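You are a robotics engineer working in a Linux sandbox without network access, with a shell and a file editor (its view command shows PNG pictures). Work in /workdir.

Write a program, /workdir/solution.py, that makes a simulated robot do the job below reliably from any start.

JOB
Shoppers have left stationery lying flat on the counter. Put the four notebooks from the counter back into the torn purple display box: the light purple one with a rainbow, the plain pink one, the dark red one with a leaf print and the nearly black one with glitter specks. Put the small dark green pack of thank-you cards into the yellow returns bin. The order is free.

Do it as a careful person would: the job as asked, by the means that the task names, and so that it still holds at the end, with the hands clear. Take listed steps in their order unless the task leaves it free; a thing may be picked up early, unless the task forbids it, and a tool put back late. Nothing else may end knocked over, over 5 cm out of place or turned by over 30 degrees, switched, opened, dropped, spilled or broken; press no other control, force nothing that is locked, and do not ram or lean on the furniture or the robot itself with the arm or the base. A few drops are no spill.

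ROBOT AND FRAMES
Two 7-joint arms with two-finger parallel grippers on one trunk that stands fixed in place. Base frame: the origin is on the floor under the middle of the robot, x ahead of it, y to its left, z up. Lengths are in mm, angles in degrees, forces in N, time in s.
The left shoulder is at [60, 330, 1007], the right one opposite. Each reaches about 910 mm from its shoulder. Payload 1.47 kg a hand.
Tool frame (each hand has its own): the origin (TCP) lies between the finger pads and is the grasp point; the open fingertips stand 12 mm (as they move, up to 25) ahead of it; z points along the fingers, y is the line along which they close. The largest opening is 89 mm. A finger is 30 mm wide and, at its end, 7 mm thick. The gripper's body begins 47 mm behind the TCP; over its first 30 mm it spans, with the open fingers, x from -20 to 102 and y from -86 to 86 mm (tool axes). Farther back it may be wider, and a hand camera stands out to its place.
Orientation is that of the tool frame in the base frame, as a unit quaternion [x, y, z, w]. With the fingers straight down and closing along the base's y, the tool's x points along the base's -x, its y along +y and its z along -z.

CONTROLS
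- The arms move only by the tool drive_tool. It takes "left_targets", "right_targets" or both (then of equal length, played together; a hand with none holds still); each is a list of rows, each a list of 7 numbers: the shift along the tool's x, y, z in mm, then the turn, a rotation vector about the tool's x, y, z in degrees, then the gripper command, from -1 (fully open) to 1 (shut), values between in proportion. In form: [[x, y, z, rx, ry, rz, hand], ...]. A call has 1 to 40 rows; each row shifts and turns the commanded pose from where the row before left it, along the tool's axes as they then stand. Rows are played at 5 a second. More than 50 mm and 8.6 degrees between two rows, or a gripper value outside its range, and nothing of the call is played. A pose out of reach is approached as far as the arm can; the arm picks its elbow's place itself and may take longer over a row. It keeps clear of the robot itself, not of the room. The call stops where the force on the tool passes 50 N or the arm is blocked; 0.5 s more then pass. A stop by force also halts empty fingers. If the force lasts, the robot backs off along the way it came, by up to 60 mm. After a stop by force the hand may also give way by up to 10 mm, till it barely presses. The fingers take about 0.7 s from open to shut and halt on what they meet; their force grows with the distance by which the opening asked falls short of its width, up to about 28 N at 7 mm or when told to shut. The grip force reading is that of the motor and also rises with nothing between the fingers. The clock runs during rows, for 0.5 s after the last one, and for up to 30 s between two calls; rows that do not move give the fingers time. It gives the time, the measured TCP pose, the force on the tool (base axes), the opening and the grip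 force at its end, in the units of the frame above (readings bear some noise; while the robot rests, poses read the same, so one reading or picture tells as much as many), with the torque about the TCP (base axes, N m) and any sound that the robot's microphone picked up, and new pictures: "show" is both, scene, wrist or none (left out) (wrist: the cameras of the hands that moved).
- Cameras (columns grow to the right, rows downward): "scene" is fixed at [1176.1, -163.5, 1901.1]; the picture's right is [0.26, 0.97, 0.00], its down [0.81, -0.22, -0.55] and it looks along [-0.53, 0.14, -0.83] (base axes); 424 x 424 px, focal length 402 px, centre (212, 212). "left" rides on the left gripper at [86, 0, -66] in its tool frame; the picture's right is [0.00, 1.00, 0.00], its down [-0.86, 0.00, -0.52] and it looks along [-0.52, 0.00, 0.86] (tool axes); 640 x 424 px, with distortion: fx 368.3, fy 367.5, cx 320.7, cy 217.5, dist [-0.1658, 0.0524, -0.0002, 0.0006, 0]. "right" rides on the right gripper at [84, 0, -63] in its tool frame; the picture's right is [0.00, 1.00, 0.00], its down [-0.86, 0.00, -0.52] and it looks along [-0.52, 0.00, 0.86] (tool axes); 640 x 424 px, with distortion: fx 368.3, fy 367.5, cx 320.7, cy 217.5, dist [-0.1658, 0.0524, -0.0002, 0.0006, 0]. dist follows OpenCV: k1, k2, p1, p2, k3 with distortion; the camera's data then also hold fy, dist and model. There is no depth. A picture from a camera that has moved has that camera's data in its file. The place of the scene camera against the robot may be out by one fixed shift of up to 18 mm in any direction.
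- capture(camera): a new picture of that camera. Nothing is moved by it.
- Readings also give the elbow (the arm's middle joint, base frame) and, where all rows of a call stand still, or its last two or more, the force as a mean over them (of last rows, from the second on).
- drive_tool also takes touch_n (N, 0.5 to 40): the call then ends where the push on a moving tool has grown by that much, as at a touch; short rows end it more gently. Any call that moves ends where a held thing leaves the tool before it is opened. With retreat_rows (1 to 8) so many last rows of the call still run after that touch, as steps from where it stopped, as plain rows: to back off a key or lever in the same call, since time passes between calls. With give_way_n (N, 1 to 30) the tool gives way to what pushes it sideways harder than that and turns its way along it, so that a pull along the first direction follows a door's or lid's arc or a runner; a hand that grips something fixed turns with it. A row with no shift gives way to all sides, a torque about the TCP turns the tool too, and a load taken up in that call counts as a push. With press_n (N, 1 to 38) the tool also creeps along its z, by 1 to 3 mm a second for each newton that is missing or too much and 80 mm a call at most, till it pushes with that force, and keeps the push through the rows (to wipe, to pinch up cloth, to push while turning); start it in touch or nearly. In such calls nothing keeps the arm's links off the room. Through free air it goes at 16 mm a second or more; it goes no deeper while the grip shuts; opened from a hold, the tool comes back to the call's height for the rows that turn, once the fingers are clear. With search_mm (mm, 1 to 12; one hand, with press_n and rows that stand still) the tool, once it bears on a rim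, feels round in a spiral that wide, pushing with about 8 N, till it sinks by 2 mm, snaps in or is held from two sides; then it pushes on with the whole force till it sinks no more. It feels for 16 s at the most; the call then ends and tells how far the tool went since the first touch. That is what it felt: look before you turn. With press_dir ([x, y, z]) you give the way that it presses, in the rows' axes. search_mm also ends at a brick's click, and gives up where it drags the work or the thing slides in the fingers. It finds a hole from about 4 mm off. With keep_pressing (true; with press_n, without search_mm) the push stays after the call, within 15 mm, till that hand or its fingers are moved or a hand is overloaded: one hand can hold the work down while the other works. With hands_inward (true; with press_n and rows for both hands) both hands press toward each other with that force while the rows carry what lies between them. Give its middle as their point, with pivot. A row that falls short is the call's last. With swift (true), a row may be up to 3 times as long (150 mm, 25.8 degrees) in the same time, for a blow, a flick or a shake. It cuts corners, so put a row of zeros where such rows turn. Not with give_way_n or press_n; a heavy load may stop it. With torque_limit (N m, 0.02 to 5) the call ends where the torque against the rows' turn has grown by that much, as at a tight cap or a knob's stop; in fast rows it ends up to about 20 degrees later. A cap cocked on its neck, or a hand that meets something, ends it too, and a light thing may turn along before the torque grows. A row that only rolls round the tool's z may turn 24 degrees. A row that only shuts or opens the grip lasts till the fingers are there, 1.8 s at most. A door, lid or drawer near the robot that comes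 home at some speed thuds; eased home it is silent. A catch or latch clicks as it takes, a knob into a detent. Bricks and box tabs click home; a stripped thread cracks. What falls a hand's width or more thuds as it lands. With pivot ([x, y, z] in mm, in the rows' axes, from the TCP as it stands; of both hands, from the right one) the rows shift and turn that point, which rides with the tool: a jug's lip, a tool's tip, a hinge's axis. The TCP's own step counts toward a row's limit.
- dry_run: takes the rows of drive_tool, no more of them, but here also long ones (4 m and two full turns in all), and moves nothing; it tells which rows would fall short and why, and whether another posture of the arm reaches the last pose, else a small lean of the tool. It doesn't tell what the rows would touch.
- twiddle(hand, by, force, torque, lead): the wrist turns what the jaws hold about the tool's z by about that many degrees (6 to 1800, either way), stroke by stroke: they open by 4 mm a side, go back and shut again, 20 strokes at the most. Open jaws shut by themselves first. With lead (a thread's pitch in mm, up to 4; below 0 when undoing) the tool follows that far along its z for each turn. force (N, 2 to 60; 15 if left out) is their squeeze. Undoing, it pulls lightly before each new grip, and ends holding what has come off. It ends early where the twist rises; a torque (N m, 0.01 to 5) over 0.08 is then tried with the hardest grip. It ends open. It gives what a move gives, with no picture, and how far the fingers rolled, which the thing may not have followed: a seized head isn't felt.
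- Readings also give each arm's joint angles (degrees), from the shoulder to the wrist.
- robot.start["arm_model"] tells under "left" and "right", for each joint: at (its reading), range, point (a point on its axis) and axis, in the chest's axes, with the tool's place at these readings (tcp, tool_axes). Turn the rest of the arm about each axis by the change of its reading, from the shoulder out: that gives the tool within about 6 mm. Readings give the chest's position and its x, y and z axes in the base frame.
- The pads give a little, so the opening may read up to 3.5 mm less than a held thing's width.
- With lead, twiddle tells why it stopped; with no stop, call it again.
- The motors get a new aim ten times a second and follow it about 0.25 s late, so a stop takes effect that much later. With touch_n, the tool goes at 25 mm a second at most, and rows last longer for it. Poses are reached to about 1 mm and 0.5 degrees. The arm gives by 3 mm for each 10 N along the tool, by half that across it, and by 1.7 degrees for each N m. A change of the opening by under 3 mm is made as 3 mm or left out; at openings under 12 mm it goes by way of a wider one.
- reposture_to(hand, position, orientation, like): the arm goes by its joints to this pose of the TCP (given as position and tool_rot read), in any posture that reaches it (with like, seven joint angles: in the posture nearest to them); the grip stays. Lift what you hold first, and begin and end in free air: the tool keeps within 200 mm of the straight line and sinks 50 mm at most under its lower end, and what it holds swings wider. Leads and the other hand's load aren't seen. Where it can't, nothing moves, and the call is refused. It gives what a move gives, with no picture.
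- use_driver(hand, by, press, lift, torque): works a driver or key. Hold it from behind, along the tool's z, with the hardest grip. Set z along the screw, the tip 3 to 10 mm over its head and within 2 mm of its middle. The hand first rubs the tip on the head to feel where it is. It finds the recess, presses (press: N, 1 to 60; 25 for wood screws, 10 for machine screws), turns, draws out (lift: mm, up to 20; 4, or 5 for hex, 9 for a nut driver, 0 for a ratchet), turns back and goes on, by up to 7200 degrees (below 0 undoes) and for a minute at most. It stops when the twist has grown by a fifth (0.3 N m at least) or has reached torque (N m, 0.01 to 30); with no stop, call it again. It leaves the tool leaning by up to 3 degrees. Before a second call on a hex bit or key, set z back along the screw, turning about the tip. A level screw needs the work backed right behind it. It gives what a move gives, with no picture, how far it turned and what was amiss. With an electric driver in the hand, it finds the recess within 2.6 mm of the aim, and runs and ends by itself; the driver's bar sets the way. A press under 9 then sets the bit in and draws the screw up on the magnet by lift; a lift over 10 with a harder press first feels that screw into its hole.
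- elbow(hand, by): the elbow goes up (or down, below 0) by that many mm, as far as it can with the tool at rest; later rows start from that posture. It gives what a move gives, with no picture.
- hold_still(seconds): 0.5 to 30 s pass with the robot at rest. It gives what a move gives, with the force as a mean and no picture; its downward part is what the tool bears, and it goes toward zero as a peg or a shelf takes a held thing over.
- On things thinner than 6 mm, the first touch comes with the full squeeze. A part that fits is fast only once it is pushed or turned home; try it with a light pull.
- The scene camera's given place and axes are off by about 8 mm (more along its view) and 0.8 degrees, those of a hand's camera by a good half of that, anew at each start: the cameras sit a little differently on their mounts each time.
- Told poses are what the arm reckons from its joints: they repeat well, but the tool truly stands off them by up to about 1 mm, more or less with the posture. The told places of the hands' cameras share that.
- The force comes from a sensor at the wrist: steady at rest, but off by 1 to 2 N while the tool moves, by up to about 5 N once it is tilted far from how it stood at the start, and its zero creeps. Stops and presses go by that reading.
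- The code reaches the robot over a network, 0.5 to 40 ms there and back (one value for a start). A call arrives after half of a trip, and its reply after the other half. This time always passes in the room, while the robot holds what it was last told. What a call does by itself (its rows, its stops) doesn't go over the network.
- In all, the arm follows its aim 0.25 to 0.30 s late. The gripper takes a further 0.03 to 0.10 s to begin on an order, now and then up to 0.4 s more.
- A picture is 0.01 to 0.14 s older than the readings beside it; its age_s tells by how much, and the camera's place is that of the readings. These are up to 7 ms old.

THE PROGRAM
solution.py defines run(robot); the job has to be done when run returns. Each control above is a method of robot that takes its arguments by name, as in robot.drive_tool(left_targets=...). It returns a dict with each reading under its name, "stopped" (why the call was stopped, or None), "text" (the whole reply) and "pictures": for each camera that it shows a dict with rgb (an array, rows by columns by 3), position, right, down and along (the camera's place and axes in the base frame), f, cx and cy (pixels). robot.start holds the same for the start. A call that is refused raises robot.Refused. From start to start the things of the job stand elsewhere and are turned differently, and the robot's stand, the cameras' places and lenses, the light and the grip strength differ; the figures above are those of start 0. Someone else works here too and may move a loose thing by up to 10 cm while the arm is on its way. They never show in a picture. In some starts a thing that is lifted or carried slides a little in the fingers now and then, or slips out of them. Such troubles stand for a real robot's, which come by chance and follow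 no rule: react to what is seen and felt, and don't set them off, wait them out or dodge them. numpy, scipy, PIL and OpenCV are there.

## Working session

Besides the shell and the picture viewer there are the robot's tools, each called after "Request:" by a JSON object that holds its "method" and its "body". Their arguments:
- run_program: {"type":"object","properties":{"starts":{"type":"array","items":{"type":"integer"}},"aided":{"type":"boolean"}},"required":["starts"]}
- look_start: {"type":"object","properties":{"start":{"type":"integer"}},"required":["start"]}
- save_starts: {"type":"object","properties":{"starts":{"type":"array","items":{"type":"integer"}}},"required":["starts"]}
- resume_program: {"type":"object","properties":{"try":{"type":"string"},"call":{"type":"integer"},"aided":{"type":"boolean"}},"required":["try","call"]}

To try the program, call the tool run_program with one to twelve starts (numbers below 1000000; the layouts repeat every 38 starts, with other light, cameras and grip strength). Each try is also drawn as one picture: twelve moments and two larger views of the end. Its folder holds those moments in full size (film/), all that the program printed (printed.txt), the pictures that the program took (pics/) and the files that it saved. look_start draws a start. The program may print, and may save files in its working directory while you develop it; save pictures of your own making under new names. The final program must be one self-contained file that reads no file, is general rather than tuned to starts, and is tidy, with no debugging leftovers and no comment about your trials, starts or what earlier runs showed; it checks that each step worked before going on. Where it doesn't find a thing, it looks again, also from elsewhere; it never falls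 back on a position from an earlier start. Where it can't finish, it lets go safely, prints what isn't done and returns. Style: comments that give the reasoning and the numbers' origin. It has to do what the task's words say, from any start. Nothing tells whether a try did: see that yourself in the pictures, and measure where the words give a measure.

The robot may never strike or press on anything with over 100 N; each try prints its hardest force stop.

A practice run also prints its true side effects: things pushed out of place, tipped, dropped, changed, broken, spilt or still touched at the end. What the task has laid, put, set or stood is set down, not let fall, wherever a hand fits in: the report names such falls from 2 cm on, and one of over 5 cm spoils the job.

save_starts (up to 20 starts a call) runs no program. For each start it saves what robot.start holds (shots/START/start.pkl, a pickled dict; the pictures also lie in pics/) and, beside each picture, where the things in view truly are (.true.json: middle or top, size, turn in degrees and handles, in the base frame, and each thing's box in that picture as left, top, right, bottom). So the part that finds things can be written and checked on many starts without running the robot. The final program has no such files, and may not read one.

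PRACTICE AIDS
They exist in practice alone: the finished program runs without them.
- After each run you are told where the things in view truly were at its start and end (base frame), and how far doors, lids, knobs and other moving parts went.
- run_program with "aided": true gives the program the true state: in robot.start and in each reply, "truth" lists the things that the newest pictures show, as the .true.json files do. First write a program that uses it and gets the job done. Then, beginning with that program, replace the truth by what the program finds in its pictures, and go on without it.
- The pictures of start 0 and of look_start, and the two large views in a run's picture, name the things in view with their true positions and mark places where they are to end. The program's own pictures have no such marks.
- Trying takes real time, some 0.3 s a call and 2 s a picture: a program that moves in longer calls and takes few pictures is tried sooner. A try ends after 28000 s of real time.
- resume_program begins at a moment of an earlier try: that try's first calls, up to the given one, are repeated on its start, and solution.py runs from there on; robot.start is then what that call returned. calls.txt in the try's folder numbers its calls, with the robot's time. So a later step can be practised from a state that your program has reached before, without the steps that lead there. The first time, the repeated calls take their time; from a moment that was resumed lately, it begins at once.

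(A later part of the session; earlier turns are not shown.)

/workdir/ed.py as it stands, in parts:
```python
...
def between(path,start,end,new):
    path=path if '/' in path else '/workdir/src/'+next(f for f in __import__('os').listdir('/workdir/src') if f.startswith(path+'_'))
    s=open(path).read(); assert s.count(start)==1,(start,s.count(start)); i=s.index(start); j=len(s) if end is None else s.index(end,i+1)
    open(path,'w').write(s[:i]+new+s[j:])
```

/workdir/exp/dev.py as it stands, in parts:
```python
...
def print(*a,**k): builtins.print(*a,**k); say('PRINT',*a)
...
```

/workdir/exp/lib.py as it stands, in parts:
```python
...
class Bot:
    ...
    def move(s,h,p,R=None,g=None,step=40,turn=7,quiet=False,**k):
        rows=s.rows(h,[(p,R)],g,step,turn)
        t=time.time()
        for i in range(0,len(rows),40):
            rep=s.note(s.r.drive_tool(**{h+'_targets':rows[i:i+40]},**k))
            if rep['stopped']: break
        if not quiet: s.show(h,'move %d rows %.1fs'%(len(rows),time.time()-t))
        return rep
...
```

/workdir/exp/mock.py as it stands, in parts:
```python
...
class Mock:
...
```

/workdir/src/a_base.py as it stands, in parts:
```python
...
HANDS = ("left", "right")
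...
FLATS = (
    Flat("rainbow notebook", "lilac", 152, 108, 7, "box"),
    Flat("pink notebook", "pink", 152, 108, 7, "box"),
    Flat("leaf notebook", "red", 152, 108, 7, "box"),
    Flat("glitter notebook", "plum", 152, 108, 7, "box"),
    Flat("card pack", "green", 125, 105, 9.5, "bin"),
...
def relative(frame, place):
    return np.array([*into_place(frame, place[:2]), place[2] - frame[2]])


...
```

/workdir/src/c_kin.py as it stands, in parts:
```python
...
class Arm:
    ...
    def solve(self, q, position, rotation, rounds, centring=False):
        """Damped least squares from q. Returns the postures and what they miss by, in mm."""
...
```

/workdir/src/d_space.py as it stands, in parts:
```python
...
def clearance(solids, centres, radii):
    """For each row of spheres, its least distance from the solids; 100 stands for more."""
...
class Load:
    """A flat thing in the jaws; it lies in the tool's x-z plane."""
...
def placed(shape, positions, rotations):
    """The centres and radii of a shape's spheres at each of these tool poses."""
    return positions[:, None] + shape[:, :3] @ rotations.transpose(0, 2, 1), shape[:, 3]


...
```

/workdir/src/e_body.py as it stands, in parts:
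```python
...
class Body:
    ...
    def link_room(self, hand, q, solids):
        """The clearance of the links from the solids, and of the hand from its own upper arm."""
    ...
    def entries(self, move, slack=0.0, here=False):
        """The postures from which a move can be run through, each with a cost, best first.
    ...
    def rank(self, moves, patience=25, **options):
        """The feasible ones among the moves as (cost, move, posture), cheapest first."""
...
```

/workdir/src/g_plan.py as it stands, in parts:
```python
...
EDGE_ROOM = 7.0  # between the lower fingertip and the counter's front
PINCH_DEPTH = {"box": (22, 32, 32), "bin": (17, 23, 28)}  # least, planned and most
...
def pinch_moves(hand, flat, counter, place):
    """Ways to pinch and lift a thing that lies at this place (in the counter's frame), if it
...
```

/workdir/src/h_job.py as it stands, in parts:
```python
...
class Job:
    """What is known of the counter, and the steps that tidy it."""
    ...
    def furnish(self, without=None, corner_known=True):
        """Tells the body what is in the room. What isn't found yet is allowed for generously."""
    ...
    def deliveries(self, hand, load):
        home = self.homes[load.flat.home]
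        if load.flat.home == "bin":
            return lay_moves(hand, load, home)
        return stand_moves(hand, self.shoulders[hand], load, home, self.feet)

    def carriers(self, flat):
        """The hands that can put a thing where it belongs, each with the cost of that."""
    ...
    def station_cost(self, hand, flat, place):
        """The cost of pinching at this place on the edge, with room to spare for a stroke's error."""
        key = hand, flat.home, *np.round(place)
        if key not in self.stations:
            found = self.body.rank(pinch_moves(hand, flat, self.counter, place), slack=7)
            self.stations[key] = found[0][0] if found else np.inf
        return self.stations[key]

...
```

```bash
cd /workdir && cat src/h_job.py; cat build.sh; cat exp/dev.py
```

```text
# --------------------------------------------------------------------------------------- job

TOUCH_N, PRESS_N = 3.0, 7.0  # a fingertip grips a cover about twice as well as the counter does
LANE_SPOTS = (-150, -400, -650, -900, -1150)  # along the counter, one camera view apart


class Job:
    """What is known of the counter, and the steps that tidy it."""

    def __init__(self, robot):
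        self.robot, self.body = robot, Body(robot)
        self.shoulders = {hand: arm.shoulder for hand, arm in self.body.arms.items()}
        self.counter = None
        self.homes = {}  # the places of the box and the bin
        self.places = {}  # of the things on the counter, where last seen
        self.edge_seen = None  # the thing last seen in one picture with the counter's edge
        self.feet = {1: FIRST_FOOT, -1: FIRST_FOOT}  # free from here on, at the box's two side walls
        self.done = set()
        self.stations = {}

    def left(self):
        return [flat for flat in FLATS if flat not in self.done]

    # ---- looking

    def furnish(self, without=None, corner_known=True):
        """Tells the body what is in the room. What isn't found yet is allowed for generously."""
        room = [solid(self.counter, *piece) for piece in FURNITURE]
        for kind, place in self.homes.items():
            room += container_solids(kind, place)
        for flat, place in self.places.items():  # these matter where they overhang
            if flat != without:
                room.append(solid(place, *np.outer((flat.length, flat.width), (-0.5, 0.5)), (TOP - 4, TOP)))
        if len(self.homes) < 2:
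            room.append(solid(self.counter, (150, 760), (-2000, 0), (TOP, TOP + BOX_BACK + 15)))
        if not corner_known:
            room += [solid(self.counter, (0, 310), (-2000, 2000), (0, TOP)),
                     solid(self.counter, (310, 800), (-2000, 2000), (0, 1700))]
        self.body.room = room

    def snap(self, camera):
        return self.body.view(camera, self.robot.capture(camera=camera)["pictures"][camera], self.counter)

    def look(self, point, distance, hands=HANDS, aside=None):
        """A view of a point from a hand's camera; with aside, from well away from that view."""
        point = np.array([*point[:2], TOP])
        moves = [move for hand in hands for move in look_moves(hand, self.shoulders[hand], point, distance)
                 if aside is None or np.linalg.norm(move.steps[0][0] + move.steps[0][1] @ CAMERA - aside.eye) > 130]
        hand = self.body.begin(moves).hand
        if self.body.loads[hand] is None:
            self.body.grip(hand, OPEN)
        return self.snap(hand)

    def hulls(self, but=None):
        return [hull for kind, place in self.homes.items() if kind != but
                for hull in container_hulls(kind, place)]

    def find_counter(self):
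        """The hands start over the counter; tipped where they are, their cameras see its edge."""
        body = self.body
        views = [body.view("scene", body.state["pictures"]["scene"], None)]
        own = {hand: [body.view(hand, body.state["pictures"][hand], None)] for hand in HANDS}
        for tip in (24, 14, -50):
            for hand in HANDS:
                position, rotation = body.pose(hand)
                with contextlib.suppress(Trouble):
                    body.glide(hand, [(position - (2 * max(tip, 0), 0, 0), turn((0, 1, 0), tip) @ rotation)])
                own[hand].append(self.snap(hand))
                shift = find_mount(own[hand], *body.pose(hand))
                body.mounts[hand] = body.mounts[hand] + shift
                for view in own[hand]:
                    view.eye = view.eye + shift @ view.basis
            views[1:] = own["left"] + own["right"]
            front = find_front(views[1:])
            if front is not None:
                break
        else:
            raise Trouble("the counter is not to be seen")
        # The left end is trusted only when seen from nearly above.
        spot = max(into_place(front, view.eye)[1] for view in views[1:])
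        for _ in range(4):
            corner = find_corner(views[1:], front)
            spot = spot + 200 if corner is None else into_place(front, corner)[1] - 130
            self.counter = combine(front, (0, spot + 130, 0))
            self.furnish(corner_known=corner is not None)
            views.append(self.look(from_place(front, (130, spot)), 420))
            corner = find_corner(views[-1:], front)
            if corner is not None:
                self.counter = corner
                return views
        raise Trouble("the counter's end is not to be seen")

    def find_home(self, kind, views=()):
        """Finds the box or the bin, and measures it in a close view."""
        near = self.homes.get(kind)
        if near is None:
            near = find_container(views, kind, self.counter)
        view = None
        for spot in (None, None, *LANE_SPOTS):
            if near is not None:
                view = self.look(near, 400, aside=view)
                near = find_container([view.without(self.hulls(kind))], kind, self.counter, near)
                if near is not None:
                    self.homes[kind] = near
                    self.furnish()
                    return view
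            wide = self.snap("scene") if spot is None else self.look(from_place(self.counter, (300, spot)), 480)
            near = find_container([wide], kind, self.counter)
        raise Trouble(f"the {kind} is not to be seen")

    def spot(self, flat, view, near):
        """Finds a thing in a view, and the counter's edge beside it: measured in one picture, the
        overhang is free of the camera's own error."""
        view = view.without(self.hulls())
        found = find_flat([view], flat, self.counter, near)
        if found is None:
            return False
        self.places[flat], self.edge_seen = found, None
        shift = front_edge(view, self.counter, found) if view.on_hand else None
        if shift is not None:
            self.counter, self.edge_seen = combine(self.counter, (shift, 0, 0)), flat
        self.furnish(flat)
        return True

    def glance(self, views):
        """Keeps up with the things that show in views taken for another purpose."""
        views = [view.without(self.hulls()) for view in views]
        for flat in self.left():
            found = find_flat(views, flat, self.counter)
            if found is not None:
                self.places[flat] = found

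    def find(self, flat):
        """Gets a close view of a thing: where it was, from two sides, then all along the counter."""
        view = None
        for spot in (None, None, *LANE_SPOTS, None):
            near = self.places.get(flat)
            for _ in range(2 if near is not None else 0):
                view = self.look(near, 300, aside=view)
                if self.spot(flat, view, near):
                    return
            self.places.pop(flat, None)
            with contextlib.suppress(Trouble):
                self.glance([self.snap("scene") if spot is None
                             else self.look(from_place(self.counter, (170, spot)), 460)])
        raise Trouble(f"the {flat.name} is not to be seen on the counter")

    # ---- planning

    def deliveries(self, hand, load):
        home = self.homes[load.flat.home]
        if load.flat.home == "bin":
            return lay_moves(hand, load, home)
        return stand_moves(hand, self.shoulders[hand], load, home, self.feet)

    def carriers(self, flat):
        """The hands that can put a thing where it belongs, each with the cost of that."""
        key = flat.home
        if key not in self.stations:
            load = Load(flat, PINCH_DEPTH[flat.home][1])
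            found = {hand: self.body.rank(self.deliveries(hand, load), 4, slack=3) for hand in HANDS}
            if not any(found.values()):
                found = {hand: self.body.rank(self.deliveries(hand, load), 4) for hand in HANDS}
            self.stations[key] = {hand: ways[0][0] for hand, ways in found.items() if ways}
        return self.stations[key]

    def station_cost(self, hand, flat, place):
        """The cost of pinching at this place on the edge, with room to spare for a stroke's error."""
        key = hand, flat.home, *np.round(place)
        if key not in self.stations:
            found = self.body.rank(pinch_moves(hand, flat, self.counter, place), slack=7)
            self.stations[key] = found[0][0] if found else np.inf
        return self.stations[key]

    def way_to_edge(self, flat):
        """The cheapest way to slide a thing to where it can be pinched: (cost, lane, goal)."""
        fixed = [(np.array([417.0, -735, 0]), (155, 150)), (np.array([450.0, -980, 0]), (100, 75)),
                 (np.array([517.0, -190, 0]), (85, 157))]  # price checker, printer, tray
        box, bin_ = (relative(self.counter, self.homes[kind]) for kind in ("box", "bin"))
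        fixed += [(box, (BOX_X, BOX_Y)), (bin_, (BIN_X, BIN_Y)),
                  (combine(box, (-FLAP_REACH / 2, 0, 0)), (FLAP_REACH / 2, BOX_GAP))]
        loose = [(relative(self.counter, place), (f.length / 2, f.width / 2))
                 for f, place in self.places.items() if f != flat]
        lane = Lane(flat, relative(self.counter, self.places[flat]), fixed, loose,
                    into_place(self.counter, list(self.shoulders.values()))[:, :2])
        options = []
        for y, slant in lattice(np.arange(-1200.0, -70, 30), (0, 15, -15, 30, -30)):
            inside = flat.along / 2 - PINCH_DEPTH[flat.home][1]
            x = inside * np.cos(np.radians(slant)) - 15 * abs(np.sin(np.radians(slant))) - EDGE_ROOM
            if x > 17:  # or it would be about to tip over the edge
                goal = np.array([x, y, slant - flat.pinch_yaw])
                options += [(lane.costs[lane.node(goal)] + 4 * abs(slant) + cost, hand, goal)
                            for hand, cost in self.carriers(flat).items()]
        best = np.inf, lane, None
        for cost, hand, goal in sorted(options, key=lambda option: option[0]):
            if cost + 150 > best[0]:
                break
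            cost += self.station_cost(hand, flat, goal)
            if cost < best[0]:
                best = cost, lane, goal
        return best

    # ---- handling

    def slide(self, flat):
        """One stroke of the way to the edge."""
        body = self.body
        _, lane, goal = self.way_to_edge(flat)
        if goal is None:
            raise Trouble(f"there is no place to pinch the {flat.name}")
        start, ends = lane.start, []
        for end, left in lane.strokes(goal)[::-1]:
            step = abs(end - start)
            # The last bit, out over the edge, is a short stroke of its own, measured anew.
            blind = end[0] < min(48, start[0] - 3) and (np.hypot(*step[:2]) > 170 or step[2] > 35)
            if step[2] < 95 and not blind and (not ends or left > ends[-1][1] + 25 + 15 * len(ends)):
                ends.append((end, left))
        move = body.begin(
            replace(move, cost=move.cost + 1.5 * left + 100 * (left > 0), detail=end)
            for end, left in ends for hand in HANDS
            for move in stroke_moves(hand, self.shoulders[hand], flat, self.counter, start, end))
        hand, end, planned = move.hand, move.detail, self.places[flat]
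        body.grip(hand, OPEN)

        # It may have been moved while the arm was on its way.
        if not self.spot(flat, self.snap(hand), planned):
            return self.find(flat)
        start = relative(self.counter, self.places[flat])
        start[2] = lane.start[2] + wrap(start[2] - lane.start[2], 180)
        if np.hypot(*(start - lane.start)[:2]) > 25 or abs(start[2] - lane.start[2]) > 8:
            return None
        if end[0] < min(40, start[0] - 3) and self.edge_seen != flat:
            end = np.array([min(40, start[0]), *end[1:]])
        moves = stroke_moves(hand, self.shoulders[hand], flat, self.counter, start, end)
        move = min(moves, key=lambda m: np.linalg.norm(m.steps[1][0] - move.steps[1][0])
                   + 100 * np.linalg.norm(m.steps[1][1] - move.steps[1][1]), default=None)
        if move is None or not body.entries(move, -6, here=True):
            return None

        _, above, first, *way, lifted, back = move.steps
        body.glide(hand, [above])
        touched = body.glide(hand, [(first[0] - UP * 10, first[1])], (4, 5), touch_n=TOUCH_N)
        offset = body.pose(hand)[0][2] - first[0][2]
        if touched and -5 < offset < 8:  # lower, the fingers have missed it and are on the counter
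            way = circling([(p + UP * offset, r) for p, r, _ in (first, *way)], circles(start, end))
            body.glide(hand, way[1:], (12, 3.5), press_n=PRESS_N, press_dir=(first[1].T @ -UP).tolist())
            self.places[flat] = combine(self.counter, end)
            body.glide(hand, [lifted], (12, 5))
            body.glide(hand, [back])
        else:
            body.glide(hand, [above, move.steps[0]])
        if not self.spot(flat, self.snap(hand), self.places[flat]):
            self.find(flat)
        return None

    def pinches(self, flat):
        place = relative(self.counter, self.places[flat])
        return [replace(move, cost=cost) for hand, cost in self.carriers(flat).items()
                for move in pinch_moves(hand, flat, self.counter, place)]

    def pinch(self, flat):
        """Takes an overhanging thing by its faces and lifts it; returns the move that did it."""
        body = self.body
        move = body.begin(self.pinches(flat))
        hand, (load, grasp) = move.hand, move.detail
        _, before, (_, rotation, _), _, *lift = move.steps
        ahead = rotation[:, 2]
        body.grip(hand, PINCH_GAP)
        # From here the view is too flat to measure in, but it shows whether the thing has moved.
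        seen = find_flat([self.snap(hand).without(self.hulls())], flat, self.counter, self.places[flat])
        if seen is not None and np.hypot(*(seen - self.places[flat])[:2]) > 22:
            self.places[flat] = seen
            raise Trouble(f"the {flat.name} has been moved")
        body.glide(hand, [before])
        if body.glide(hand, [(grasp, rotation)], (8, 5), touch_n=TOUCH_N + 1):
            short = (grasp - body.pose(hand)[0]) @ ahead + 5
            if load.depth - short < PINCH_DEPTH[flat.home][0] - 6:
                raise Trouble(f"the fingers met something short of the {flat.name}")
            load, grasp = Load(flat, load.depth - short), grasp - ahead * short
            body.glide(hand, [(grasp, rotation)])
        body.grip(hand, 0)
        body.loads[hand] = load
        self.edge_seen = None
        body.check_load(hand)
        body.glide(hand, [(grasp + UP * 20, rotation)], (8, 5))
        body.glide(hand, lift, (20, 5))
        return move

    def over_counter(self, points):
        """A clearance that keeps a load over the counter and low, in case it slips."""
        x, y, z = into_place(self.counter, points).T
        return np.minimum.reduce([x + 5, -y, TOP + 330 - z])

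    def set_down(self, hand, pose):
        """Lowers the load from just above this pose till it bears."""
        if not self.body.glide(hand, [(pose[0] - UP * 14, pose[1])], (3, 5), touch_n=2.0):
            if not self.body.glide(hand, [(pose[0] - UP * 34, pose[1])], (3, 5), touch_n=2.0):
                raise Trouble("the load found nothing to stand on")

    def let_go(self, hand, gap):
        flat = self.body.loads[hand].flat
        self.body.loads[hand] = None
        self.places.pop(flat, None)
        self.body.grip(hand, gap)
        self.done.add(flat)

    def stand(self, hand):
        body = self.body
        move = body.begin(self.deliveries(hand, body.loads[hand]), self.over_counter)
        *way, foot, lifted, away = move.steps
        body.glide(hand, way, (20, 5))
        self.set_down(hand, foot)
        self.let_go(hand, RELEASE_GAP)
        side, stood = move.detail
        self.feet[side] = stood + NEXT_FOOT
        body.glide(hand, [lifted], (6, 5))
        body.glide(hand, [away])

    def lay(self, hand):
        body, load = self.body, self.body.loads[hand]
        move = body.begin(self.deliveries(hand, load), self.over_counter)
        *way, foot = move.steps
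        body.glide(hand, way, (20, 5))
        self.set_down(hand, foot)
        ways = body.rank(release_moves(hand, body.pose(hand), load, *move.detail), 3, here=True, slack=-6)
        out = next((way for _, way, _ in ways if body.can_run(way)), None)
        self.let_go(hand, out.detail if out else RELEASE_GAP)
        if out is None:
            position, rotation = body.pose(hand)
            body.glide(hand, [(position - rotation[:, 2] * 28, rotation), way[0]], (6, 3))
        else:
            body.glide(hand, out.steps[1:], (6, 3))

    def put_away(self, flat):
        self.furnish(flat)
        self.stations = {}
        for _ in range(14):
            if self.body.rank(self.pinches(flat)):
                if self.edge_seen == flat:
                    break
                self.find(flat)
                if self.body.rank(self.pinches(flat)):
                    break
            self.slide(flat)
        else:
            raise Trouble(f"the {flat.name} would not come to the edge")
        hand = self.pinch(flat).hand
        (self.stand if flat.home == "box" else self.lay)(hand)
        self.glance([self.find_home(flat.home)])

    def survey(self):
        views = self.find_counter()
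        self.furnish()
        views += [self.find_home(kind, views) for kind in ("box", "bin")]
        self.glance(views)
        for flat in FLATS:
            if flat not in self.places:
                with contextlib.suppress(Trouble):
                    self.find(flat)

    def work(self):
        failures = dict.fromkeys(FLATS, 0)
        while todo := [flat for flat in FLATS if flat not in self.done and failures[flat] < 5]:
            self.furnish()
            self.stations = {}
            flat = min(todo, key=lambda f: 1000 * failures[f] + (
                min(self.way_to_edge(f)[0], 9000) + 600 * (f.home == "bin") if f in self.places else 9999))
            try:
                if flat not in self.places or failures[flat]:
                    self.find(flat)
                self.put_away(flat)
            except (Trouble, self.robot.Refused) as trouble:
                print(f"{flat.name}: {trouble}")
                failures[flat] += 1
                self.recover()

    def recover(self):
        for hand in HANDS:
            if self.body.loads[hand] is None:
                self.body.back_off(hand)


def run(robot):
    job = Job(robot)
    try:
        job.survey()
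        job.work()
    except (Trouble, robot.Refused) as trouble:
        print(trouble)
    for hand in HANDS:
        job.body.park(hand)
    for flat in FLATS:
        if flat not in job.done:
            print(f"Not done: the {flat.name} is not in the {flat.home}.")
#!/bin/bash
# build.sh final | dev | truth | survey
cd /workdir
cat src/*.py > solution.py
case $1 in
 dev) cat exp/dev.py >> solution.py; echo "USE_TRUTH=False" >> solution.py;;
 truth) cat exp/dev.py >> solution.py; echo "USE_TRUTH=True" >> solution.py;;
 survey) cat exp/dev.py >> solution.py; printf "USE_TRUTH=False\nJob.work=lambda s:None\n" >> solution.py;;
esac
python3 -c "import ast;ast.parse(open('solution.py').read())"


# ======== development hooks (not part of the final program) ========
import pickle, time
np.set_printoptions(precision=1, suppress=True, linewidth=220)
TN={'rainbow notebook':'rainbow notebook','pink notebook':'plain notebook','leaf notebook':'leaf notebook','glitter notebook':'glitter notebook','card pack':'small thank-you card pack','box':'torn display box','bin':'returns bin'}
DEV={'truth':{}, 'log':[], 'job':None, 't0':time.time()}
OUT=[]
def say(*a): OUT.append(a and ' '.join(['[%.0f|%.0f]'%(DEV['job'].body.state['clock'] if DEV['job'] else 0,time.time()-DEV['t0']),*map(str,a)])); open('log.txt','a').write(OUT[-1]+'\n')
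def say0(*a): print('[%.0f|%.0f]'%(DEV['job'].body.state['clock'] if DEV['job'] else 0,time.time()-DEV['t0']),*a,flush=True)
def tplace(name):
    t=DEV['truth'].get(TN[name])
    if t is None: return None
    return np.array([*t.get('top',t.get('centre'))[:2],t['yaw']+(0. if name=='card pack' else 90.)])
class Spy:
    def __init__(s,r): s.r=r; s.start=r.start; s.Refused=r.Refused; s.note(r.start); s.n=0
    def note(s,rep):
        if rep.get('pictures'): DEV['truth']={k:t for k,t in DEV['truth'].items() if k in (TN['box'],TN['bin']) or (rep.get('truth') and not DEV.get('moved'))}
        for t in rep.get('truth',[]) or []: DEV['truth'][t['name']]=t
    def __getattr__(s,k):
        f=getattr(s.r,k)
        def g(**a):
            s.n+=1; t=DEV['job'].body.state['clock'] if DEV['job'] else 0
            try: rep=f(**a)
            except s.Refused as e: say('REFUSED',k,e); raise
            if 'press_n' in a: DEV['moved']=True
            s.note(rep)
            if k=='reposture_to':
                d=np.array(rep[a['hand']+'_joint angles'])-a['like']
                if abs(d).max()>14: say('  hop deviates',a['hand'],np.array(a['like']),d,'%.1fs'%(rep['clock']-t))
            if k=='dry_run' and any('short' in x and rep[x] for x in rep): say('  dry_run:',rep['text'][:300].replace('\n',' '))
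            if rep.get('stopped') and 'as much as was asked' not in rep['stopped']: say('  STOP',k,rep['stopped'])
            for line in rep.get('text','').split('\n'):
                if 'sound' in line or 'hear' in line: say('  SOUND',line)
            return rep
        return g
_view=Body.view
def view(self,camera,picture,counter):
    v=_view(self,camera,picture,counter); v.index=len(DEV['log'])
    DEV['log'].append(dict(pic=picture,camera=camera,state={k:x for k,x in self.state.items() if k not in('pictures','text','truth')},loads={h:l and (l.flat.name,l.depth) for h,l in self.loads.items()},counter=counter,truth=dict(DEV['truth']),homes=dict(DEV['job'].homes),done=[f.name for f in DEV['job'].done]))
    return v
Body.view=view
def err(p,t,period): return 'NONE' if p is None else (f'{p}' if t is None else f'err {np.array([*(p-t)[:2],wrap(p[2]-t[2],period)])}')
_ff=find_flat
def find_flat(views,flat,counter,near=None,**k):
    p=_ff(views,flat,counter,near,**k); t=tplace(flat.name)
    if near is not None or p is not None: say('  see',flat.name,[v.index for v in views],err(p,t,180),'' if p is None else relative(counter,p))
    if USE_TRUTH and t is not None and (p is not None or near is not None): return t
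    return p
_fc=find_container
def find_container(views,kind,counter,near=None):
    p=_fc(views,kind,counter,near); t=tplace(kind)
    say('  see',kind,[v.index for v in views],err(p,t,360 if kind=='box' else 180))
    return t if USE_TRUTH and t is not None else p
_fe=front_edge
def front_edge(*a):
    r=_fe(*a); say('  edge',r); return r
def wrap_method(cls,name,show=lambda s,a,r:''):
    f=getattr(cls,name)
    def g(self,*a,**k):
        if name!='begin': say(name,*[getattr(x,'name',x) for x in a if isinstance(x,(str,Flat))],'call',self.robot.n)
        r=f(self,*a,**k); t=show(self,a,r)
        if t: say(' ',name,'->',t)
        return r
    setattr(cls,name,g)
for n in ('find','find_home','slide','pinch','stand','lay','put_away','recover'): wrap_method(Job,n)
wrap_method(Job,'find_counter',lambda s,a,r:f'{s.counter} mounts {s.body.mounts["left"]} {s.body.mounts["right"]}')
wrap_method(Body,'begin',lambda s,a,r:f"{r.hand} cost {r.cost:.0f} q {s.joints(r.hand)} {r.detail if r.detail is not None and not isinstance(r.detail[0],Load) else ''}")
_glide=Body.glide
def glide(self,hand,poses,pace=(35,7),**o):
    r=_glide(self,hand,poses,pace,**o)
    if o: say('  glide',list(o)[0],'touched' if r else '','off',self.pose(hand)[0]-poses[-1][0],'F',self.state[hand+'_force'],'gap',self.gap(hand))
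    return r
Body.glide=glide
_init=Job.__init__
def init(self,robot): _init(self,robot); DEV['job']=self
Job.__init__=init
import builtins
def print(*a,**k): builtins.print(*a,**k); say('PRINT',*a)
_run=run
def run(robot):
    try: _run(Spy(robot))
    finally:
        say('end')
        for e in DEV['log']: e['pic']=dict(e['pic'],rgb=cv2.imencode('.png',e['pic']['rgb'])[1])
        pickle.dump(({k:v for k,v in robot.start.items() if k!='pictures'}|{'mounts':DEV['job'].body.mounts},DEV['log']),open('views.pkl','wb'))
```

```bash
cd /workdir && cat exp/mock.py exp/all.py exp/lv.py exp/rim.py; grep " done " tmp/mock_all.txt | cut -c1-150
```

```text
# kinematic mock: exercises the planning logic without pictures or physics
exec(open('/workdir/exp/all.py').read())
import traceback
rng=np.random.default_rng(0)
class Refused(Exception): pass
class Mock:
    Refused=Refused
    def __init__(s,n):
        st,tr=load(n); s.start=st; s.st=dict(st); s.tr=tr
        s.arms={h:Arm(st['arm_model'][h],st['chest position']) for h in HANDS}
        s.pl={f:tplace(tr,f.name) for f in FLATS}; s.homes={k:tplace(tr,k) for k in('box','bin')}
        box=s.homes['box']; yaw=np.round(wrap(box[2],180)/45)*45; rev=abs(wrap(box[2]-yaw))>90
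        off={4:(321,152),12:(310,180),26:(333,190),2:(283,243),16:(286,228),28:(305,224),32:(289,230),33:(297,140)}.get(n%38,(346,220))
        s.C=combine((box[0],box[1],yaw),(-off[0],off[1],0)); s.held=None; s.clock=0; s.calls=0; s.min=[]
    def put(s,h,q):
        p,R=s.arms[h].pose(q); s.st=dict(s.st); s.st[h+'_joint angles']=np.array(q); s.st[h+'_position']=p[0]; s.st[h+'_tool_rot']=Rotation.from_matrix(R[0]).as_quat(); s.st['stopped']=None; s.st['clock']=s.clock; s.calls+=1
        return s.st
    def reposture_to(s,hand,position,orientation,like):
        s.clock+=1.8; return s.put(hand,like)
    def dry_run(s,**k): return {}
    def hold_still(s,seconds): return dict(s.st,stopped=None)
    def capture(s,camera): return {'pictures':{camera:camera}}
    def drive_tool(s,left_targets=None,right_targets=None,touch_n=None,press_n=None,press_dir=None):
        h='left' if left_targets else 'right'; rows=left_targets or right_targets; a=s.arms[h]
        q=np.array([s.st[h+'_joint angles']],float); p,R=(x[0] for x in a.pose(q)); p0,R0=p,R; stop=None; s.clock+=0.5
        for r in rows:
            assert np.linalg.norm(r[:3])<=50 and np.linalg.norm(r[3:6])<=8.6
            p=p+R@r[:3]; R=R@Rotation.from_rotvec(r[3:6],degrees=True).as_matrix(); s.clock+=0.25
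            gap=44.4*(1-r[6])
            if touch_n and (R@r[:3])[2]<-1:
                L=job.body.loads[h]
                low=(p+R[:,2]*L.ahead)[2]-864 if L else (p+R[:,2]*fingertip(gap))[2]-867-TIP_HALF*np.hypot(*R[:2,2])
                if low<0: p=p-UP*low; stop='touch'
            q,e=a.solve(q,p,R,8)
            if e[0]>3 or np.minimum(q-a.low,a.high-q).min()<4: print('   MOCK falls short',e,q); break
            if stop: break
        if press_n:
            f=min(s.pl,key=lambda f:np.hypot(*(s.pl[f][:2]-p0[:2]))); d=bearing((R@R0.T)[:,0])
            t0=p0+R0[:,2]*fingertip(gap); t1=p+R[:,2]*fingertip(gap); d*=0.98
            s.pl[f]=np.array([*(t1[:2]+(turn(UP,d)@(np.r_[s.pl[f][:2],0]-t0))[:2]),s.pl[f][2]+d])+rng.normal(0,1.5,3)
        if gap<1 and s.held is None and s.st[h+'_finger_gap']>20:
            s.held=min(s.pl,key=lambda f:np.hypot(*(s.pl[f][:2]-p[:2]))); s.pl.pop(s.held)
        if gap>12: s.held=None
        s.put(h,q[0]); s.st[h+'_finger_gap']=max(gap,s.held.thick if s.held else 0); s.st['stopped']=stop
        return s.st
class V:
    on_hand=True; basis=np.eye(3)
    def without(s,h): return s
def find_mount(*s): return np.zeros(3)
def view(self,cam,pic,counter):
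    v=V(); h=pic if pic in HANDS else 'left'; p,R=self.pose(h); v.eye=p+R@CAMERA; return v
Body.view=view
def find_front(v): return combine(M.C,(0,-300,0))
def find_corner(v,f): return M.C
def front_edge(*a): return 0.
def find_flat(v,flat,c,near=None): return M.pl[flat]+rng.normal(0,(2,2,.5)) if flat in M.pl else None
def find_container(v,kind,c,near=None): return M.homes[kind]+rng.normal(0,(2,2,.7))
VERB=os.environ.get('V'); stats={}
def wm(cls,name):
    f=getattr(cls,name)
    def g(self,*a,**k):
        stats[name]=stats.get(name,0)+1
        if VERB and name!='begin': print('%.0f'%M.clock,name,[(x.name,relative(M.C,M.pl[x]) if x in M.pl else None) for x in a if isinstance(x,Flat)])
        r=f(self,*a,**k)
        if VERB and name=='begin': print('    ',r.hand,'cost %.0f'%r.cost,self.joints(r.hand), r.detail if r.detail is not None and not isinstance(r.detail[0],Load) else '')
        return r
    setattr(cls,name,g)
for n in ('find','slide','pinch','stand','lay','recover'): wm(Job,n)
wm(Body,'begin')
_r=Body.route
def r_(s,hand,goal,growth,within):
    t=time.time(); r=_r(s,hand,goal,growth,within); stats['route_t']=round(stats.get('route_t',0)+time.time()-t,1)
    if r is None: stats['noroute']=stats.get('noroute',0)+1
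    if VERB and (r is None or len(r)>1): print('       route',hand,s.joints(hand),'->',goal,growth,r and len(r),'%.1fs'%(time.time()-t))
    return r
Body.route=r_
_c=Body.can_run
def c_(s,m):
    r=_c(s,m)
    if not r: stats['cannot']=stats.get('cannot',0)+1; VERB and print('       cannot run')
    return r
Body.can_run=c_
_i=Job.__init__
def i_(s,r):
    global job; job=s; _i(s,r)
Job.__init__=i_
for n in [int(a) for a in sys.argv[1:]]:
    M=Mock(n); M.start=dict(M.start,pictures={h:h for h in HANDS+("scene",)}); stats.clear(); t=time.time()
    try: run(M)
    except Exception: traceback.print_exc()
    print(n,'done',len(job.done),stats,'clock %.0f calls %d cpu %.0f'%(M.clock,M.calls,time.time()-t),flush=True)
import sys,time,os; sys.path.insert(0,'/workdir')
from tools import load,save,loadpic
exec(''.join(open(f'/workdir/src/{f}').read() for f in sorted(os.listdir('/workdir/src')) if f.endswith('.py')))
np.set_printoptions(precision=1,suppress=True,linewidth=220)
TN={'rainbow notebook':'rainbow notebook','pink notebook':'plain notebook','leaf notebook':'leaf notebook','glitter notebook':'glitter notebook','card pack':'small thank-you card pack'}
class R_: pass
def body_of(st):
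    r=R_(); r.start=st; return Body(r)
def tplace(tr,name):
    if name in('box','bin'):
        t=tr['torn display box' if name=='box' else 'returns bin']; return np.array([*t.get('top',t.get('centre'))[:2],t['yaw']+90.])
    t=tr[TN[name]]; return np.array([*t['centre'][:2],t['yaw']+(0. if name=='card pack' else 90.)])
# load views of a run: L=views(run); v=mk(L,i)
exec(open('/workdir/exp/all.py').read())
import pickle
def views(run):
    st,log=pickle.load(open(f'/workdir/runs/{run}/views.pkl','rb'))
    for e in log:
        e['pic']=dict(e['pic'],rgb=cv2.imdecode(e['pic']['rgb'],1)); e['start']=st
    return log
def mk(e,counter='own'):
    b=body_of(e['start']); b.state=e['state']; b.mounts=e['start']['mounts']
    for h,l in e['loads'].items():
        b.loads[h]=l and Load(next(f for f in FLATS if f.name==l[0]),l[1])
    return b.view(e['camera'],e['pic'],e['counter'] if isinstance(counter,str) else counter)
def tp(e,name):
    n={'box':'torn display box','bin':'returns bin'}.get(name) or TN[name]
    t=e['truth'].get(n)
    return None if t is None else np.array([*t.get('top',t.get('centre'))[:2],t['yaw']+(0. if name=='card pack' else 90.)])
def overlay(v,kind,place,im=None,col=(255,0,0),sc=2):
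    if im is None: im=cv2.resize(v.cam['rgb'],None,fx=sc,fy=sc,interpolation=cv2.INTER_CUBIC)
    for f in container_faces(kind)[0]:
        for a,b in zip(f,np.roll(f,-1,0)):
            for uv in v.project(from_place(place,np.linspace(a,b,25))): cv2.circle(im,np.round((uv+.5)*sc-.5).astype(int),1,col,-1)
    return im
exec(open('/workdir/exp/lv.py').read())
def rimseg(kind,d):
    if kind=='bin':
        x,y,h=d; r=[(x,-y,h),(x,y,h),(-x,y,h),(-x,-y,h),(x,-y,h)]; s=list(zip(r,r[1:]))
    else:
        xb,xf,y,hb,hf,fx,fy0,fy1,fz,g=d
        r=[(-xf,g,hf),(-xf,y,hf),(xb,y,hb),(xb,0,hb),(xb,-y,hb),(-xf,-y,hf),(-xf,-g,hf)]; s=list(zip(r,r[1:]))+[((-fx,fy0,fz),(-fx,fy1,fz))]
    return np.array(s,float)+UP*TOP
def contrast(v,seg,place,widths):
    a,b=from_place(place,seg).transpose(1,0,2); P=np.linspace(a,b,22)[1:-1]
    out=np.cross(P-v.eye,b-a); out/=np.linalg.norm(out,axis=-1,keepdims=True)
    val,seen=v.sample(v.logs,P+np.outer((1,-1),widths)[:,:,None,None,None]*out)
    return (np.tanh(np.linalg.norm(val[0]-val[1],axis=-1)/0.5)*seen[0]*seen[1]*np.linalg.norm(b-a,axis=1)).mean()
def gather(kind,runs):
    data=[]
    for r in runs:
        L=views(r); t={k:next(tp(e,k) for e in L if tp(e,k) is not None) for k in('box','bin')}
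        for i,e in enumerate(L[:8]):
            if not i: continue
            v=mk(e); v.logs=np.log(cv2.GaussianBlur(v.cam['rgb'].astype(np.float32),(0,0),0.7)+4)
            if kind=='bin': v=v.without(container_hulls('box',t['box']))
            if ContainerFit(v,kind,1).match(t[kind])[1]>(15000 if kind=='bin' else 45000): data.append([v,t[kind],t[kind].copy(),(r,i)])
    return data
if __name__=='__main__':
  for kind,d in (('bin',[98,83,83.]),('box',[77,75,127,167,130,135,-80,62,5,95.])):
    data=gather(kind,('012_start9','013_start0','013_start1','013_start2','013_start4')); d=np.array(d)
    for it in range(4):
        w=(3,6) if it<1 else (1.5,3)
        for x in data: x[2]=climb(lambda p:contrast(x[0],rimseg(kind,d),p,w),x[2],(2,2,1),3)[0]
        m=np.median([relative(x[1],x[2]) for x in data],0)
        for x in data: x[2]=combine(x[2],-m)
        st=np.ones(len(d)); 
        if kind=='box': st[[6,7,9]]=0
        d,_=climb(lambda d:sum(contrast(x[0],rimseg(kind,d),x[2],w) for x in data),d,st*1.5,3); E=np.array([x[2]-x[1] for x in data]); print(kind,d,m,E.std(0))
    print(E.T, [x[3][1] for x in data])
0 done 5 {'begin': 27, 'route_t': 3.1, 'slide': 9, 'pinch': 5, 'stand': 4, 'lay': 1} clock 292 calls 162 cpu 46
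1 done 5 {'begin': 28, 'route_t': 1.5, 'slide': 10, 'pinch': 5, 'stand': 4, 'lay': 1} clock 289 calls 153 cpu 41
2 done 5 {'begin': 31, 'route_t': 6.0, 'slide': 13, 'pinch': 5, 'lay': 1, 'recover': 4, 'find': 4, 'stand': 4} clock 328 calls 187 cpu 73
3 done 1 {'begin': 24, 'route_t': 2.7, 'slide': 22, 'pinch': 1, 'lay': 1, 'recover': 20, 'find': 16} clock 148 calls 98 cpu 139
4 done 5 {'begin': 29, 'route_t': 3.8, 'slide': 11, 'pinch': 5, 'stand': 4, 'lay': 1} clock 330 calls 175 cpu 54
5 done 5 {'begin': 27, 'route_t': 4.2, 'slide': 9, 'pinch': 5, 'stand': 4, 'lay': 1} clock 299 calls 160 cpu 50
6 done 5 {'begin': 27, 'route_t': 2.6, 'slide': 9, 'pinch': 5, 'stand': 4, 'lay': 1} clock 295 calls 153 cpu 49
7 done 1 {'begin': 24, 'route_t': 0.4, 'slide': 22, 'pinch': 1, 'lay': 1, 'recover': 20, 'find': 16} clock 149 calls 98 cpu 138
8 done 1 {'begin': 24, 'route_t': 0.5, 'slide': 22, 'pinch': 1, 'lay': 1, 'recover': 20, 'find': 16} clock 148 calls 97 cpu 131
9 done 5 {'begin': 29, 'route_t': 2.7, 'slide': 11, 'pinch': 5, 'stand': 4, 'lay': 1} clock 311 calls 166 cpu 55
10 done 4 {'begin': 32, 'route_t': 1.4, 'slide': 18, 'pinch': 4, 'lay': 1, 'recover': 7, 'find': 6, 'stand': 3} clock 293 calls 158 cpu 92
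11 done 5 {'begin': 34, 'route_t': 1.9, 'slide': 16, 'recover': 5, 'pinch': 5, 'lay': 1, 'stand': 4, 'find': 5} clock 327 calls 176 cpu 91
12 done 5 {'begin': 30, 'route_t': 3.0, 'slide': 12, 'pinch': 5, 'stand': 4, 'lay': 1} clock 315 calls 164 cpu 65
13 done 5 {'begin': 27, 'route_t': 2.3, 'slide': 9, 'pinch': 5, 'stand': 4, 'lay': 1} clock 297 calls 161 cpu 39
14 done 5 {'begin': 29, 'route_t': 4.7, 'slide': 11, 'pinch': 5, 'stand': 4, 'noroute': 1, 'lay': 1} clock 312 calls 167 cpu 48
15 done 5 {'begin': 36, 'route_t': 66.0, 'slide': 12, 'pinch': 8, 'stand': 4, 'noroute': 17, 'recover': 4, 'lay': 1, 'find': 4} clock 351 calls 192 cp
16 done 5 {'begin': 27, 'route_t': 4.1, 'slide': 9, 'pinch': 5, 'stand': 4, 'lay': 1} clock 291 calls 155 cpu 52
17 done 5 {'begin': 28, 'route_t': 1.8, 'slide': 10, 'pinch': 5, 'stand': 4, 'lay': 1} clock 308 calls 166 cpu 39
18 done 4 {'begin': 28, 'route_t': 6.7, 'slide': 14, 'pinch': 4, 'stand': 4, 'recover': 5, 'find': 4} clock 295 calls 160 cpu 70
19 done 5 {'begin': 28, 'route_t': 2.1, 'slide': 10, 'pinch': 5, 'stand': 4, 'lay': 1} clock 294 calls 155 cpu 52
```

```bash
cd /workdir && cat > exp/d1.py <<'EOF'
exec(open('/workdir/exp/mock.py').read().split("for n in [int(a)")[0])
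for n in [int(a) for a in sys.argv[1:]]:
    M=Mock(n); M.start=dict(M.start,pictures={h:h for h in HANDS+("scene",)})
    job=Job(M); job.counter=M.C; job.homes=dict(M.homes); job.places=dict(M.pl); job.furnish()
    print(n,'C',M.C,'box',relative(M.C,M.homes['box']),'carriers',job.carriers(FLATS[0]),job.carriers(FLATS[4]))
    for h in HANDS:
        load=Load(FLATS[0],32); ms=list(job.deliveries(h,load)); 
        ok=[(m.detail,round(m.cost)) for m in ms if job.body.entries(m)]
        print('  ',h,len(ms),len(ok),ok[:6])
        if ok:
            print('     stations',[int(y) for y in np.arange(-1200.,-70,30) if job.station_cost(h,FLATS[0],np.array([37,y,0]))<1e9])
EOF
OMP_NUM_THREADS=1 python3 exp/d1.py 3 7 8 2 10 2>&1 | cut -c1-260
```

```text
3 C [215. 480.   0.] box [ 346. -220.    0.] carriers {'left': np.float64(74.04984677050379)} {'left': np.float64(167.31423307564802), 'right': np.float64(70.56738047310195)}
   left 64 53 [((1, 47.0), 0), ((1, 47.0), 80), ((1, 47.0), 45), ((1, 47.0), 125), ((1, 47.0), 90), ((1, 47.0), 170)]
     stations []
   right 64 0 []
Traceback (most recent call last):
  File "/workdir/exp/d1.py", line 3, in <module>
    M=Mock(n); M.start=dict(M.start,pictures={h:h for h in HANDS+("scene",)})
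  File "<string>", line 9, in __init__
TypeError: 'Load' object is not callable
```

```bash
cd /workdir && cat > exp/d1.py <<'EOF'
exec(open('/workdir/exp/mock.py').read().split("for n in [int(a)")[0])
for n in [int(a) for a in sys.argv[1:]]:
    M=Mock(n); M.start=dict(M.start,pictures={h:h for h in HANDS+("scene",)})
    job=Job(M); job.counter=M.C; job.homes=dict(M.homes); job.places={}; job.furnish()
    print(n,'C',M.C,'box',relative(M.C,M.homes['box']),'carriers',job.carriers(FLATS[0]),job.carriers(FLATS[4]))
    flat=FLATS[0]
    for h in job.carriers(flat):
      for slant in (0,15,-15,30,-30):
        inside = flat.along / 2 - PINCH_DEPTH[flat.home][1]
        x = inside * np.cos(np.radians(slant)) - 15 * abs(np.sin(np.radians(slant))) - EDGE_ROOM
        s=''
        for y in np.arange(-1200.,-70,30):
            ms=list(pinch_moves(h,flat,M.C,np.array([x,y,slant])))
            s+=str(sum(bool(job.body.rank(ms,slack=k)) for k in (-6,0,7))).replace('0','.')
        print('  ',h,'%3d'%slant,s)
EOF
OMP_NUM_THREADS=1 python3 exp/d1.py 3 7 8 2 10 11 15 2>&1 | cut -c1-260
```

```text
3 C [215. 480.   0.] box [ 346. -220.    0.] carriers {'left': np.float64(74.04984677050379)} {'left': np.float64(167.31423307564802), 'right': np.float64(70.56738047310195)}
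   left   0 ...........................221........
   left  15 .....................1........11......
   left -15 ........................221...........
   left  30 .........................1.......1....
   left -30 .....................2211............1
7 C [265. 430.   0.] box [ 346. -220.    0.] carriers {'left': np.float64(63.04894603453815)} {'left': np.float64(85.67518559019048), 'right': np.float64(83.54611517561403)}
   left   0 .............................11.......
   left  15 ................................1.....
   left -15 .........................1211.........
   left  30 ...........................1......21..
   left -30 .................11..1221..1..........
8 C [215. 480.   0.] box [ 346. -220.    0.] carriers {'left': np.float64(82.88648984317732)} {'left': np.float64(246.08197518092493), 'right': np.float64(195.90760985892078)}
   left   0 ...........................221........
   left  15 ..............................1.......
   left -15 ........................211...........
   left  30 .........................11......1....
   left -30 .....................221111..........1
2 C [119.1 179.7  45. ] box [ 283. -243.  184.] carriers {'left': np.float64(113.8573344214322)} {'left': np.float64(233.24278012195475), 'right': np.float64(217.54775497245353)}
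   left   0 ....................................1.
   left  15 ......................................
   left -15 .................................1....
   left  30 ......................................
   left -30 ............................121.......
10 C [265. 530.   0.] box [ 346. -220.    0.] carriers {'left': np.float64(63.8333909057531)} {'left': np.float64(78.64740217641028), 'right': np.float64(70.36141544043605)}
   left   0 .........................11...........
   left  15 ....................1.......11........
   left -15 ......................221............1
   left  30 ........................1.1...11......
   left -30 ..............2...2121.1...........122
11 C [265. 530.   0.] box [ 346. -220.    0.] carriers {'left': np.float64(68.08746762093085)} {'left': np.float64(84.44214858716262), 'right': np.float64(70.24764923188054)}
   left   0 .........................11...........
   left  15 ....................1.......11........
   left -15 ......................221............1
   left  30 ........................1.1...11......
   left -30 ..............2...2121.1...........122
15 C [165.8 137.9  45. ] box [ 346. -220.    0.] carriers {'left': np.float64(36.87971190938259)} {'left': np.float64(81.41852142056062), 'right': np.float64(78.34589554625317)}
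   left   0 ......................................
   left  15 ......................................
   left -15 ...................................1..
   left  30 ......................................
   left -30 ..............................131.....
```

```bash
cd /workdir && cat exp/feas.py | head -40; cat > exp/d2.py <<'EOF'
exec(open('/workdir/exp/mock.py').read().split("for n in [int(a)")[0])
def why(b,move):
    arm, solids = b.arms[move.hand], b.solids(move.hand, True)
    track=[move.steps[0][:2]]; hc=100
    for start, end in zip([move.steps[0]] + move.steps, move.steps):
        hc=min(hc,clearance(solids, *placed(end[2], *between(start, end, (8, 3)))).min()); track += zip(*between(start, end, (45, 14)))
    seeds=b.random.uniform(arm.low, arm.high, (200, 7))*0.8
    q,miss=arm.solve(seeds,*track[0],22,True); q=q[miss<1.5]
    if not len(q): return 'noik'
    q0=q.copy(); st=np.full((len(q),7),99.); ro=np.full(len(q),99.); mi=0; sw=0
    for p,r in track[1:]:
        m,miss=arm.solve(q,p,r,3); st=np.minimum(st,np.minimum(m-arm.low,arm.high-m)); ro=np.minimum(ro,b.link_room(move.hand,m,solids)); mi=np.maximum(mi,miss); sw=np.maximum(sw,abs(m-q).max(1)); q=m
    sc=np.minimum(st.min(1)-13,ro-12)-100*(mi>1.5)-100*(sw>28); i=np.argmax(sc)
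    return f'hand {hc:.0f} stop {st[i].min():.0f}(j{st[i].argmin()+1}) room {ro[i]:.0f} miss {mi[i]:.0f} sw {sw[i]:.0f} q {q0[i].round()}'
if __name__=='__main__':
  for n in [int(a) for a in sys.argv[1:]]:
    M=Mock(n); M.start=dict(M.start,pictures={h:h for h in HANDS+("scene",)})
    job=Job(M); job.counter=M.C; job.homes=dict(M.homes); job.places={}; job.furnish()
    print(job.body.arms['left'].low,job.body.arms['left'].high)
    for y in range(-810,-70,60):
        for m in pinch_moves('left',FLATS[0],M.C,np.array([37,y,0])): print(y,m.detail[1].round(),why(job.body,m))
EOF
OMP_NUM_THREADS=1 python3 exp/d2.py 7 2>&1 | cut -c1-200
```

```text
import sys,time; sys.path.insert(0,'/workdir')
from tools import load
exec(''.join(open(f'/workdir/src/{f}.py').read() for f in ('a_base','c_kin','d_space','e_body','f_lane','g_plan')))
np.set_printoptions(precision=0,suppress=True,linewidth=200)
class R: pass
for s in ([int(a) for a in sys.argv[1:]] or range(38)):
    st,tr=load(s); r=R(); r.start=st; B=Body(r)
    t=tr['torn display box']; box=np.array([*t.get('top',t.get('centre'))[:2],t['yaw']+90]); t=tr['returns bin']; bin_=np.array([*t['centre'][:2],t['yaw']+90])
    rev=s in (2,16,28,32,33)
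    C=combine(box+(0,0,180*rev),(-300 if rev else -346,220,0))
    B.room=[solid(C,*f) for f in FURNITURE]+container_solids('box',box)+container_solids('bin',bin_)
    line=f'{s} C{C}'
    t0=time.time()
    for h in HANDS:
        sh=B.arms[h].shoulder
        out=[]
        for counts in ({1:0,-1:2},{1:2,-1:0}):
            f=B.rank(stand_moves(h,sh,Load(FLATS[0],32),box,counts),patience=3)
            out.append('-' if not f else f'{f[0][1].cost:.0f}/{f[0][0]-f[0][1].cost:.0f}')
        f=B.rank(lay_moves(h,Load(FLATS[4],23),bin_),patience=3)
        rel=''
        if f:
            _,m,q=f[0]; q=np.array([q])
            for a,b in zip(m.steps,m.steps[1:]):
                for p_,r_ in zip(*between(a,b,(20,8))): q,_=B.arms[h].solve(q,p_,r_,3)
            B.state=dict(st); B.state[h+'_joint angles']=q[0]
            g=B.rank(release_moves(h,(m.steps[-1][0]-UP*2,m.steps[-1][1]),Load(FLATS[4],23),*m.detail),patience=0,here=True)
            rel=' rel '+('NONE' if not g else f'{g[0][1].cost/35:.0f}'); B.state=st
        line+=f' | {h[0]} box {np.hypot(*(box-sh)[:2]):.0f} {out} bin {np.hypot(*(bin_-sh)[:2]):.0f} '+('-' if not f else f'{f[0][1].cost:.0f}/{f[0][0]-f[0][1].cost:.0f}')+rel
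    print(line,f'{time.time()-t0:.1f}s',flush=True)
[-175. -116. -175.   -3. -175.  -95. -175.] [175. 118. 175. 181. 175. 178. 175.]
-810 [ 234. -380.  864.] hand -107 stop 2(j7) room -134 miss 11 sw 12 q [ -66.  -89.  110.   29.  -19.   86. -171.]
-810 [ 234. -380.  864.] hand -107 stop 5(j2) room -126 miss 19 sw 21 q [ 97. 103. 151.  20. 116. 106.  -5.]
-750 [ 234. -320.  864.] hand -133 stop 13(j7) room -134 miss 0 sw 4 q [ -45.  -77.  113.   72.  -26.   70. -162.]
-750 [ 234. -320.  864.] hand -133 stop 30(j2) room -134 miss 0 sw 4 q [-44. -77. 113.  72. -26.  70.  18.]
-690 [ 234. -260.  864.] hand -89 stop 17(j7) room -95 miss 0 sw 4 q [ -32.  -73.  110.   92.  -27.   63. -158.]
-690 [ 234. -260.  864.] hand -93 stop 4(j2) room -95 miss 0 sw 4 q [152. 107. -96.  93.  21.  61.  -8.]
-630 [ 234. -200.  864.] hand -32 stop 44(j7) room -40 miss 0 sw 6 q [ 103.   35.    2.  103.  -80.  100. -130.]
-630 [ 234. -200.  864.] hand -73 stop 60(j1) room -40 miss 0 sw 6 q [115.  36. -13. 104. -75.  94.  48.]
-570 [ 234. -140.  864.] hand 10 stop 49(j7) room -7 miss 0 sw 7 q [  68.   35.   44.  117.  -90.  118. -123.]
-570 [ 234. -140.  864.] hand -28 stop 60(j4) room -7 miss 0 sw 7 q [ 71.  33.  40. 117. -88. 116.  57.]
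-510 [234. -80. 864.] hand 10 stop 48(j4) room -41 miss 0 sw 7 q [  52.   35.   62.  128.  -89.  126. -117.]
-510 [234. -80. 864.] hand 10 stop 35(j1) room -41 miss 0 sw 7 q [-128.  -36. -117.  128.  -89.  126.   63.]
-450 [234. -20. 864.] hand 10 stop 30(j6) room -37 miss 0 sw 8 q [  36.   55.   84.  139.  -93.  148. -111.]
-450 [234. -20. 864.] hand 10 stop 12(j1) room -37 miss 0 sw 8 q [-144.  -60.  -95.  139.  -96.  152.   69.]
-390 [234.  40. 864.] hand 10 stop 6(j1) room -24 miss 0 sw 9 q [-152.   82.  -82.  158.   -4.   50. -166.]
-390 [234.  40. 864.] hand 10 stop 9(j2) room -24 miss 0 sw 8 q [-147.  108.  -74.  157.   29.   56.  -13.]
-330 [234. 100. 864.] hand 10 stop 12(j4) room 14 miss 0 sw 28 q [  46.  -27.   77.  163.  -50.   82. -123.]
-330 [234. 100. 864.] hand 10 stop 11(j4) room 17 miss 0 sw 21 q [ 44. -34.  80. 164. -46.  77.  53.]
-270 [234. 160. 864.] hand 10 stop 2(j4) room 2 miss 0 sw 14 q [ 27.  64.  96. 162. -55. 156. -71.]
-270 [234. 160. 864.] hand 10 stop 2(j4) room 7 miss 0 sw 15 q [ 27.  63.  97. 163. -56. 155. 108.]
-210 [234. 220. 864.] hand -31 stop 7(j2) room -3 miss 0 sw 12 q [  40. -105.  100.  164. -159.  -57.  -13.]
-210 [234. 220. 864.] hand 10 stop 2(j5) room -12 miss 0 sw 10 q [  17.  -53.  128.  163.  161.  -56. -120.]
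-150 [234. 280. 864.] hand -52 stop 2(j1) room -57 miss 97 sw 27 q [-147.  -66.  -84.  175.  -28.  144.  -42.]
-150 [234. 280. 864.] hand -48 stop 2(j1) room -57 miss 99 sw 26 q [-148.  -63.  -81.  176.  -29.  143.  133.]
-90 [234. 340. 864.] hand -88 stop 2(j4) room -93 miss 49 sw 13 q [-30. 106. -51. 174.  15. 152. 152.]
-90 [234. 340. 864.] hand -88 stop 2(j4) room -93 miss 51 sw 15 q [-32. 104. -55. 174.  17. 151. -22.]
```

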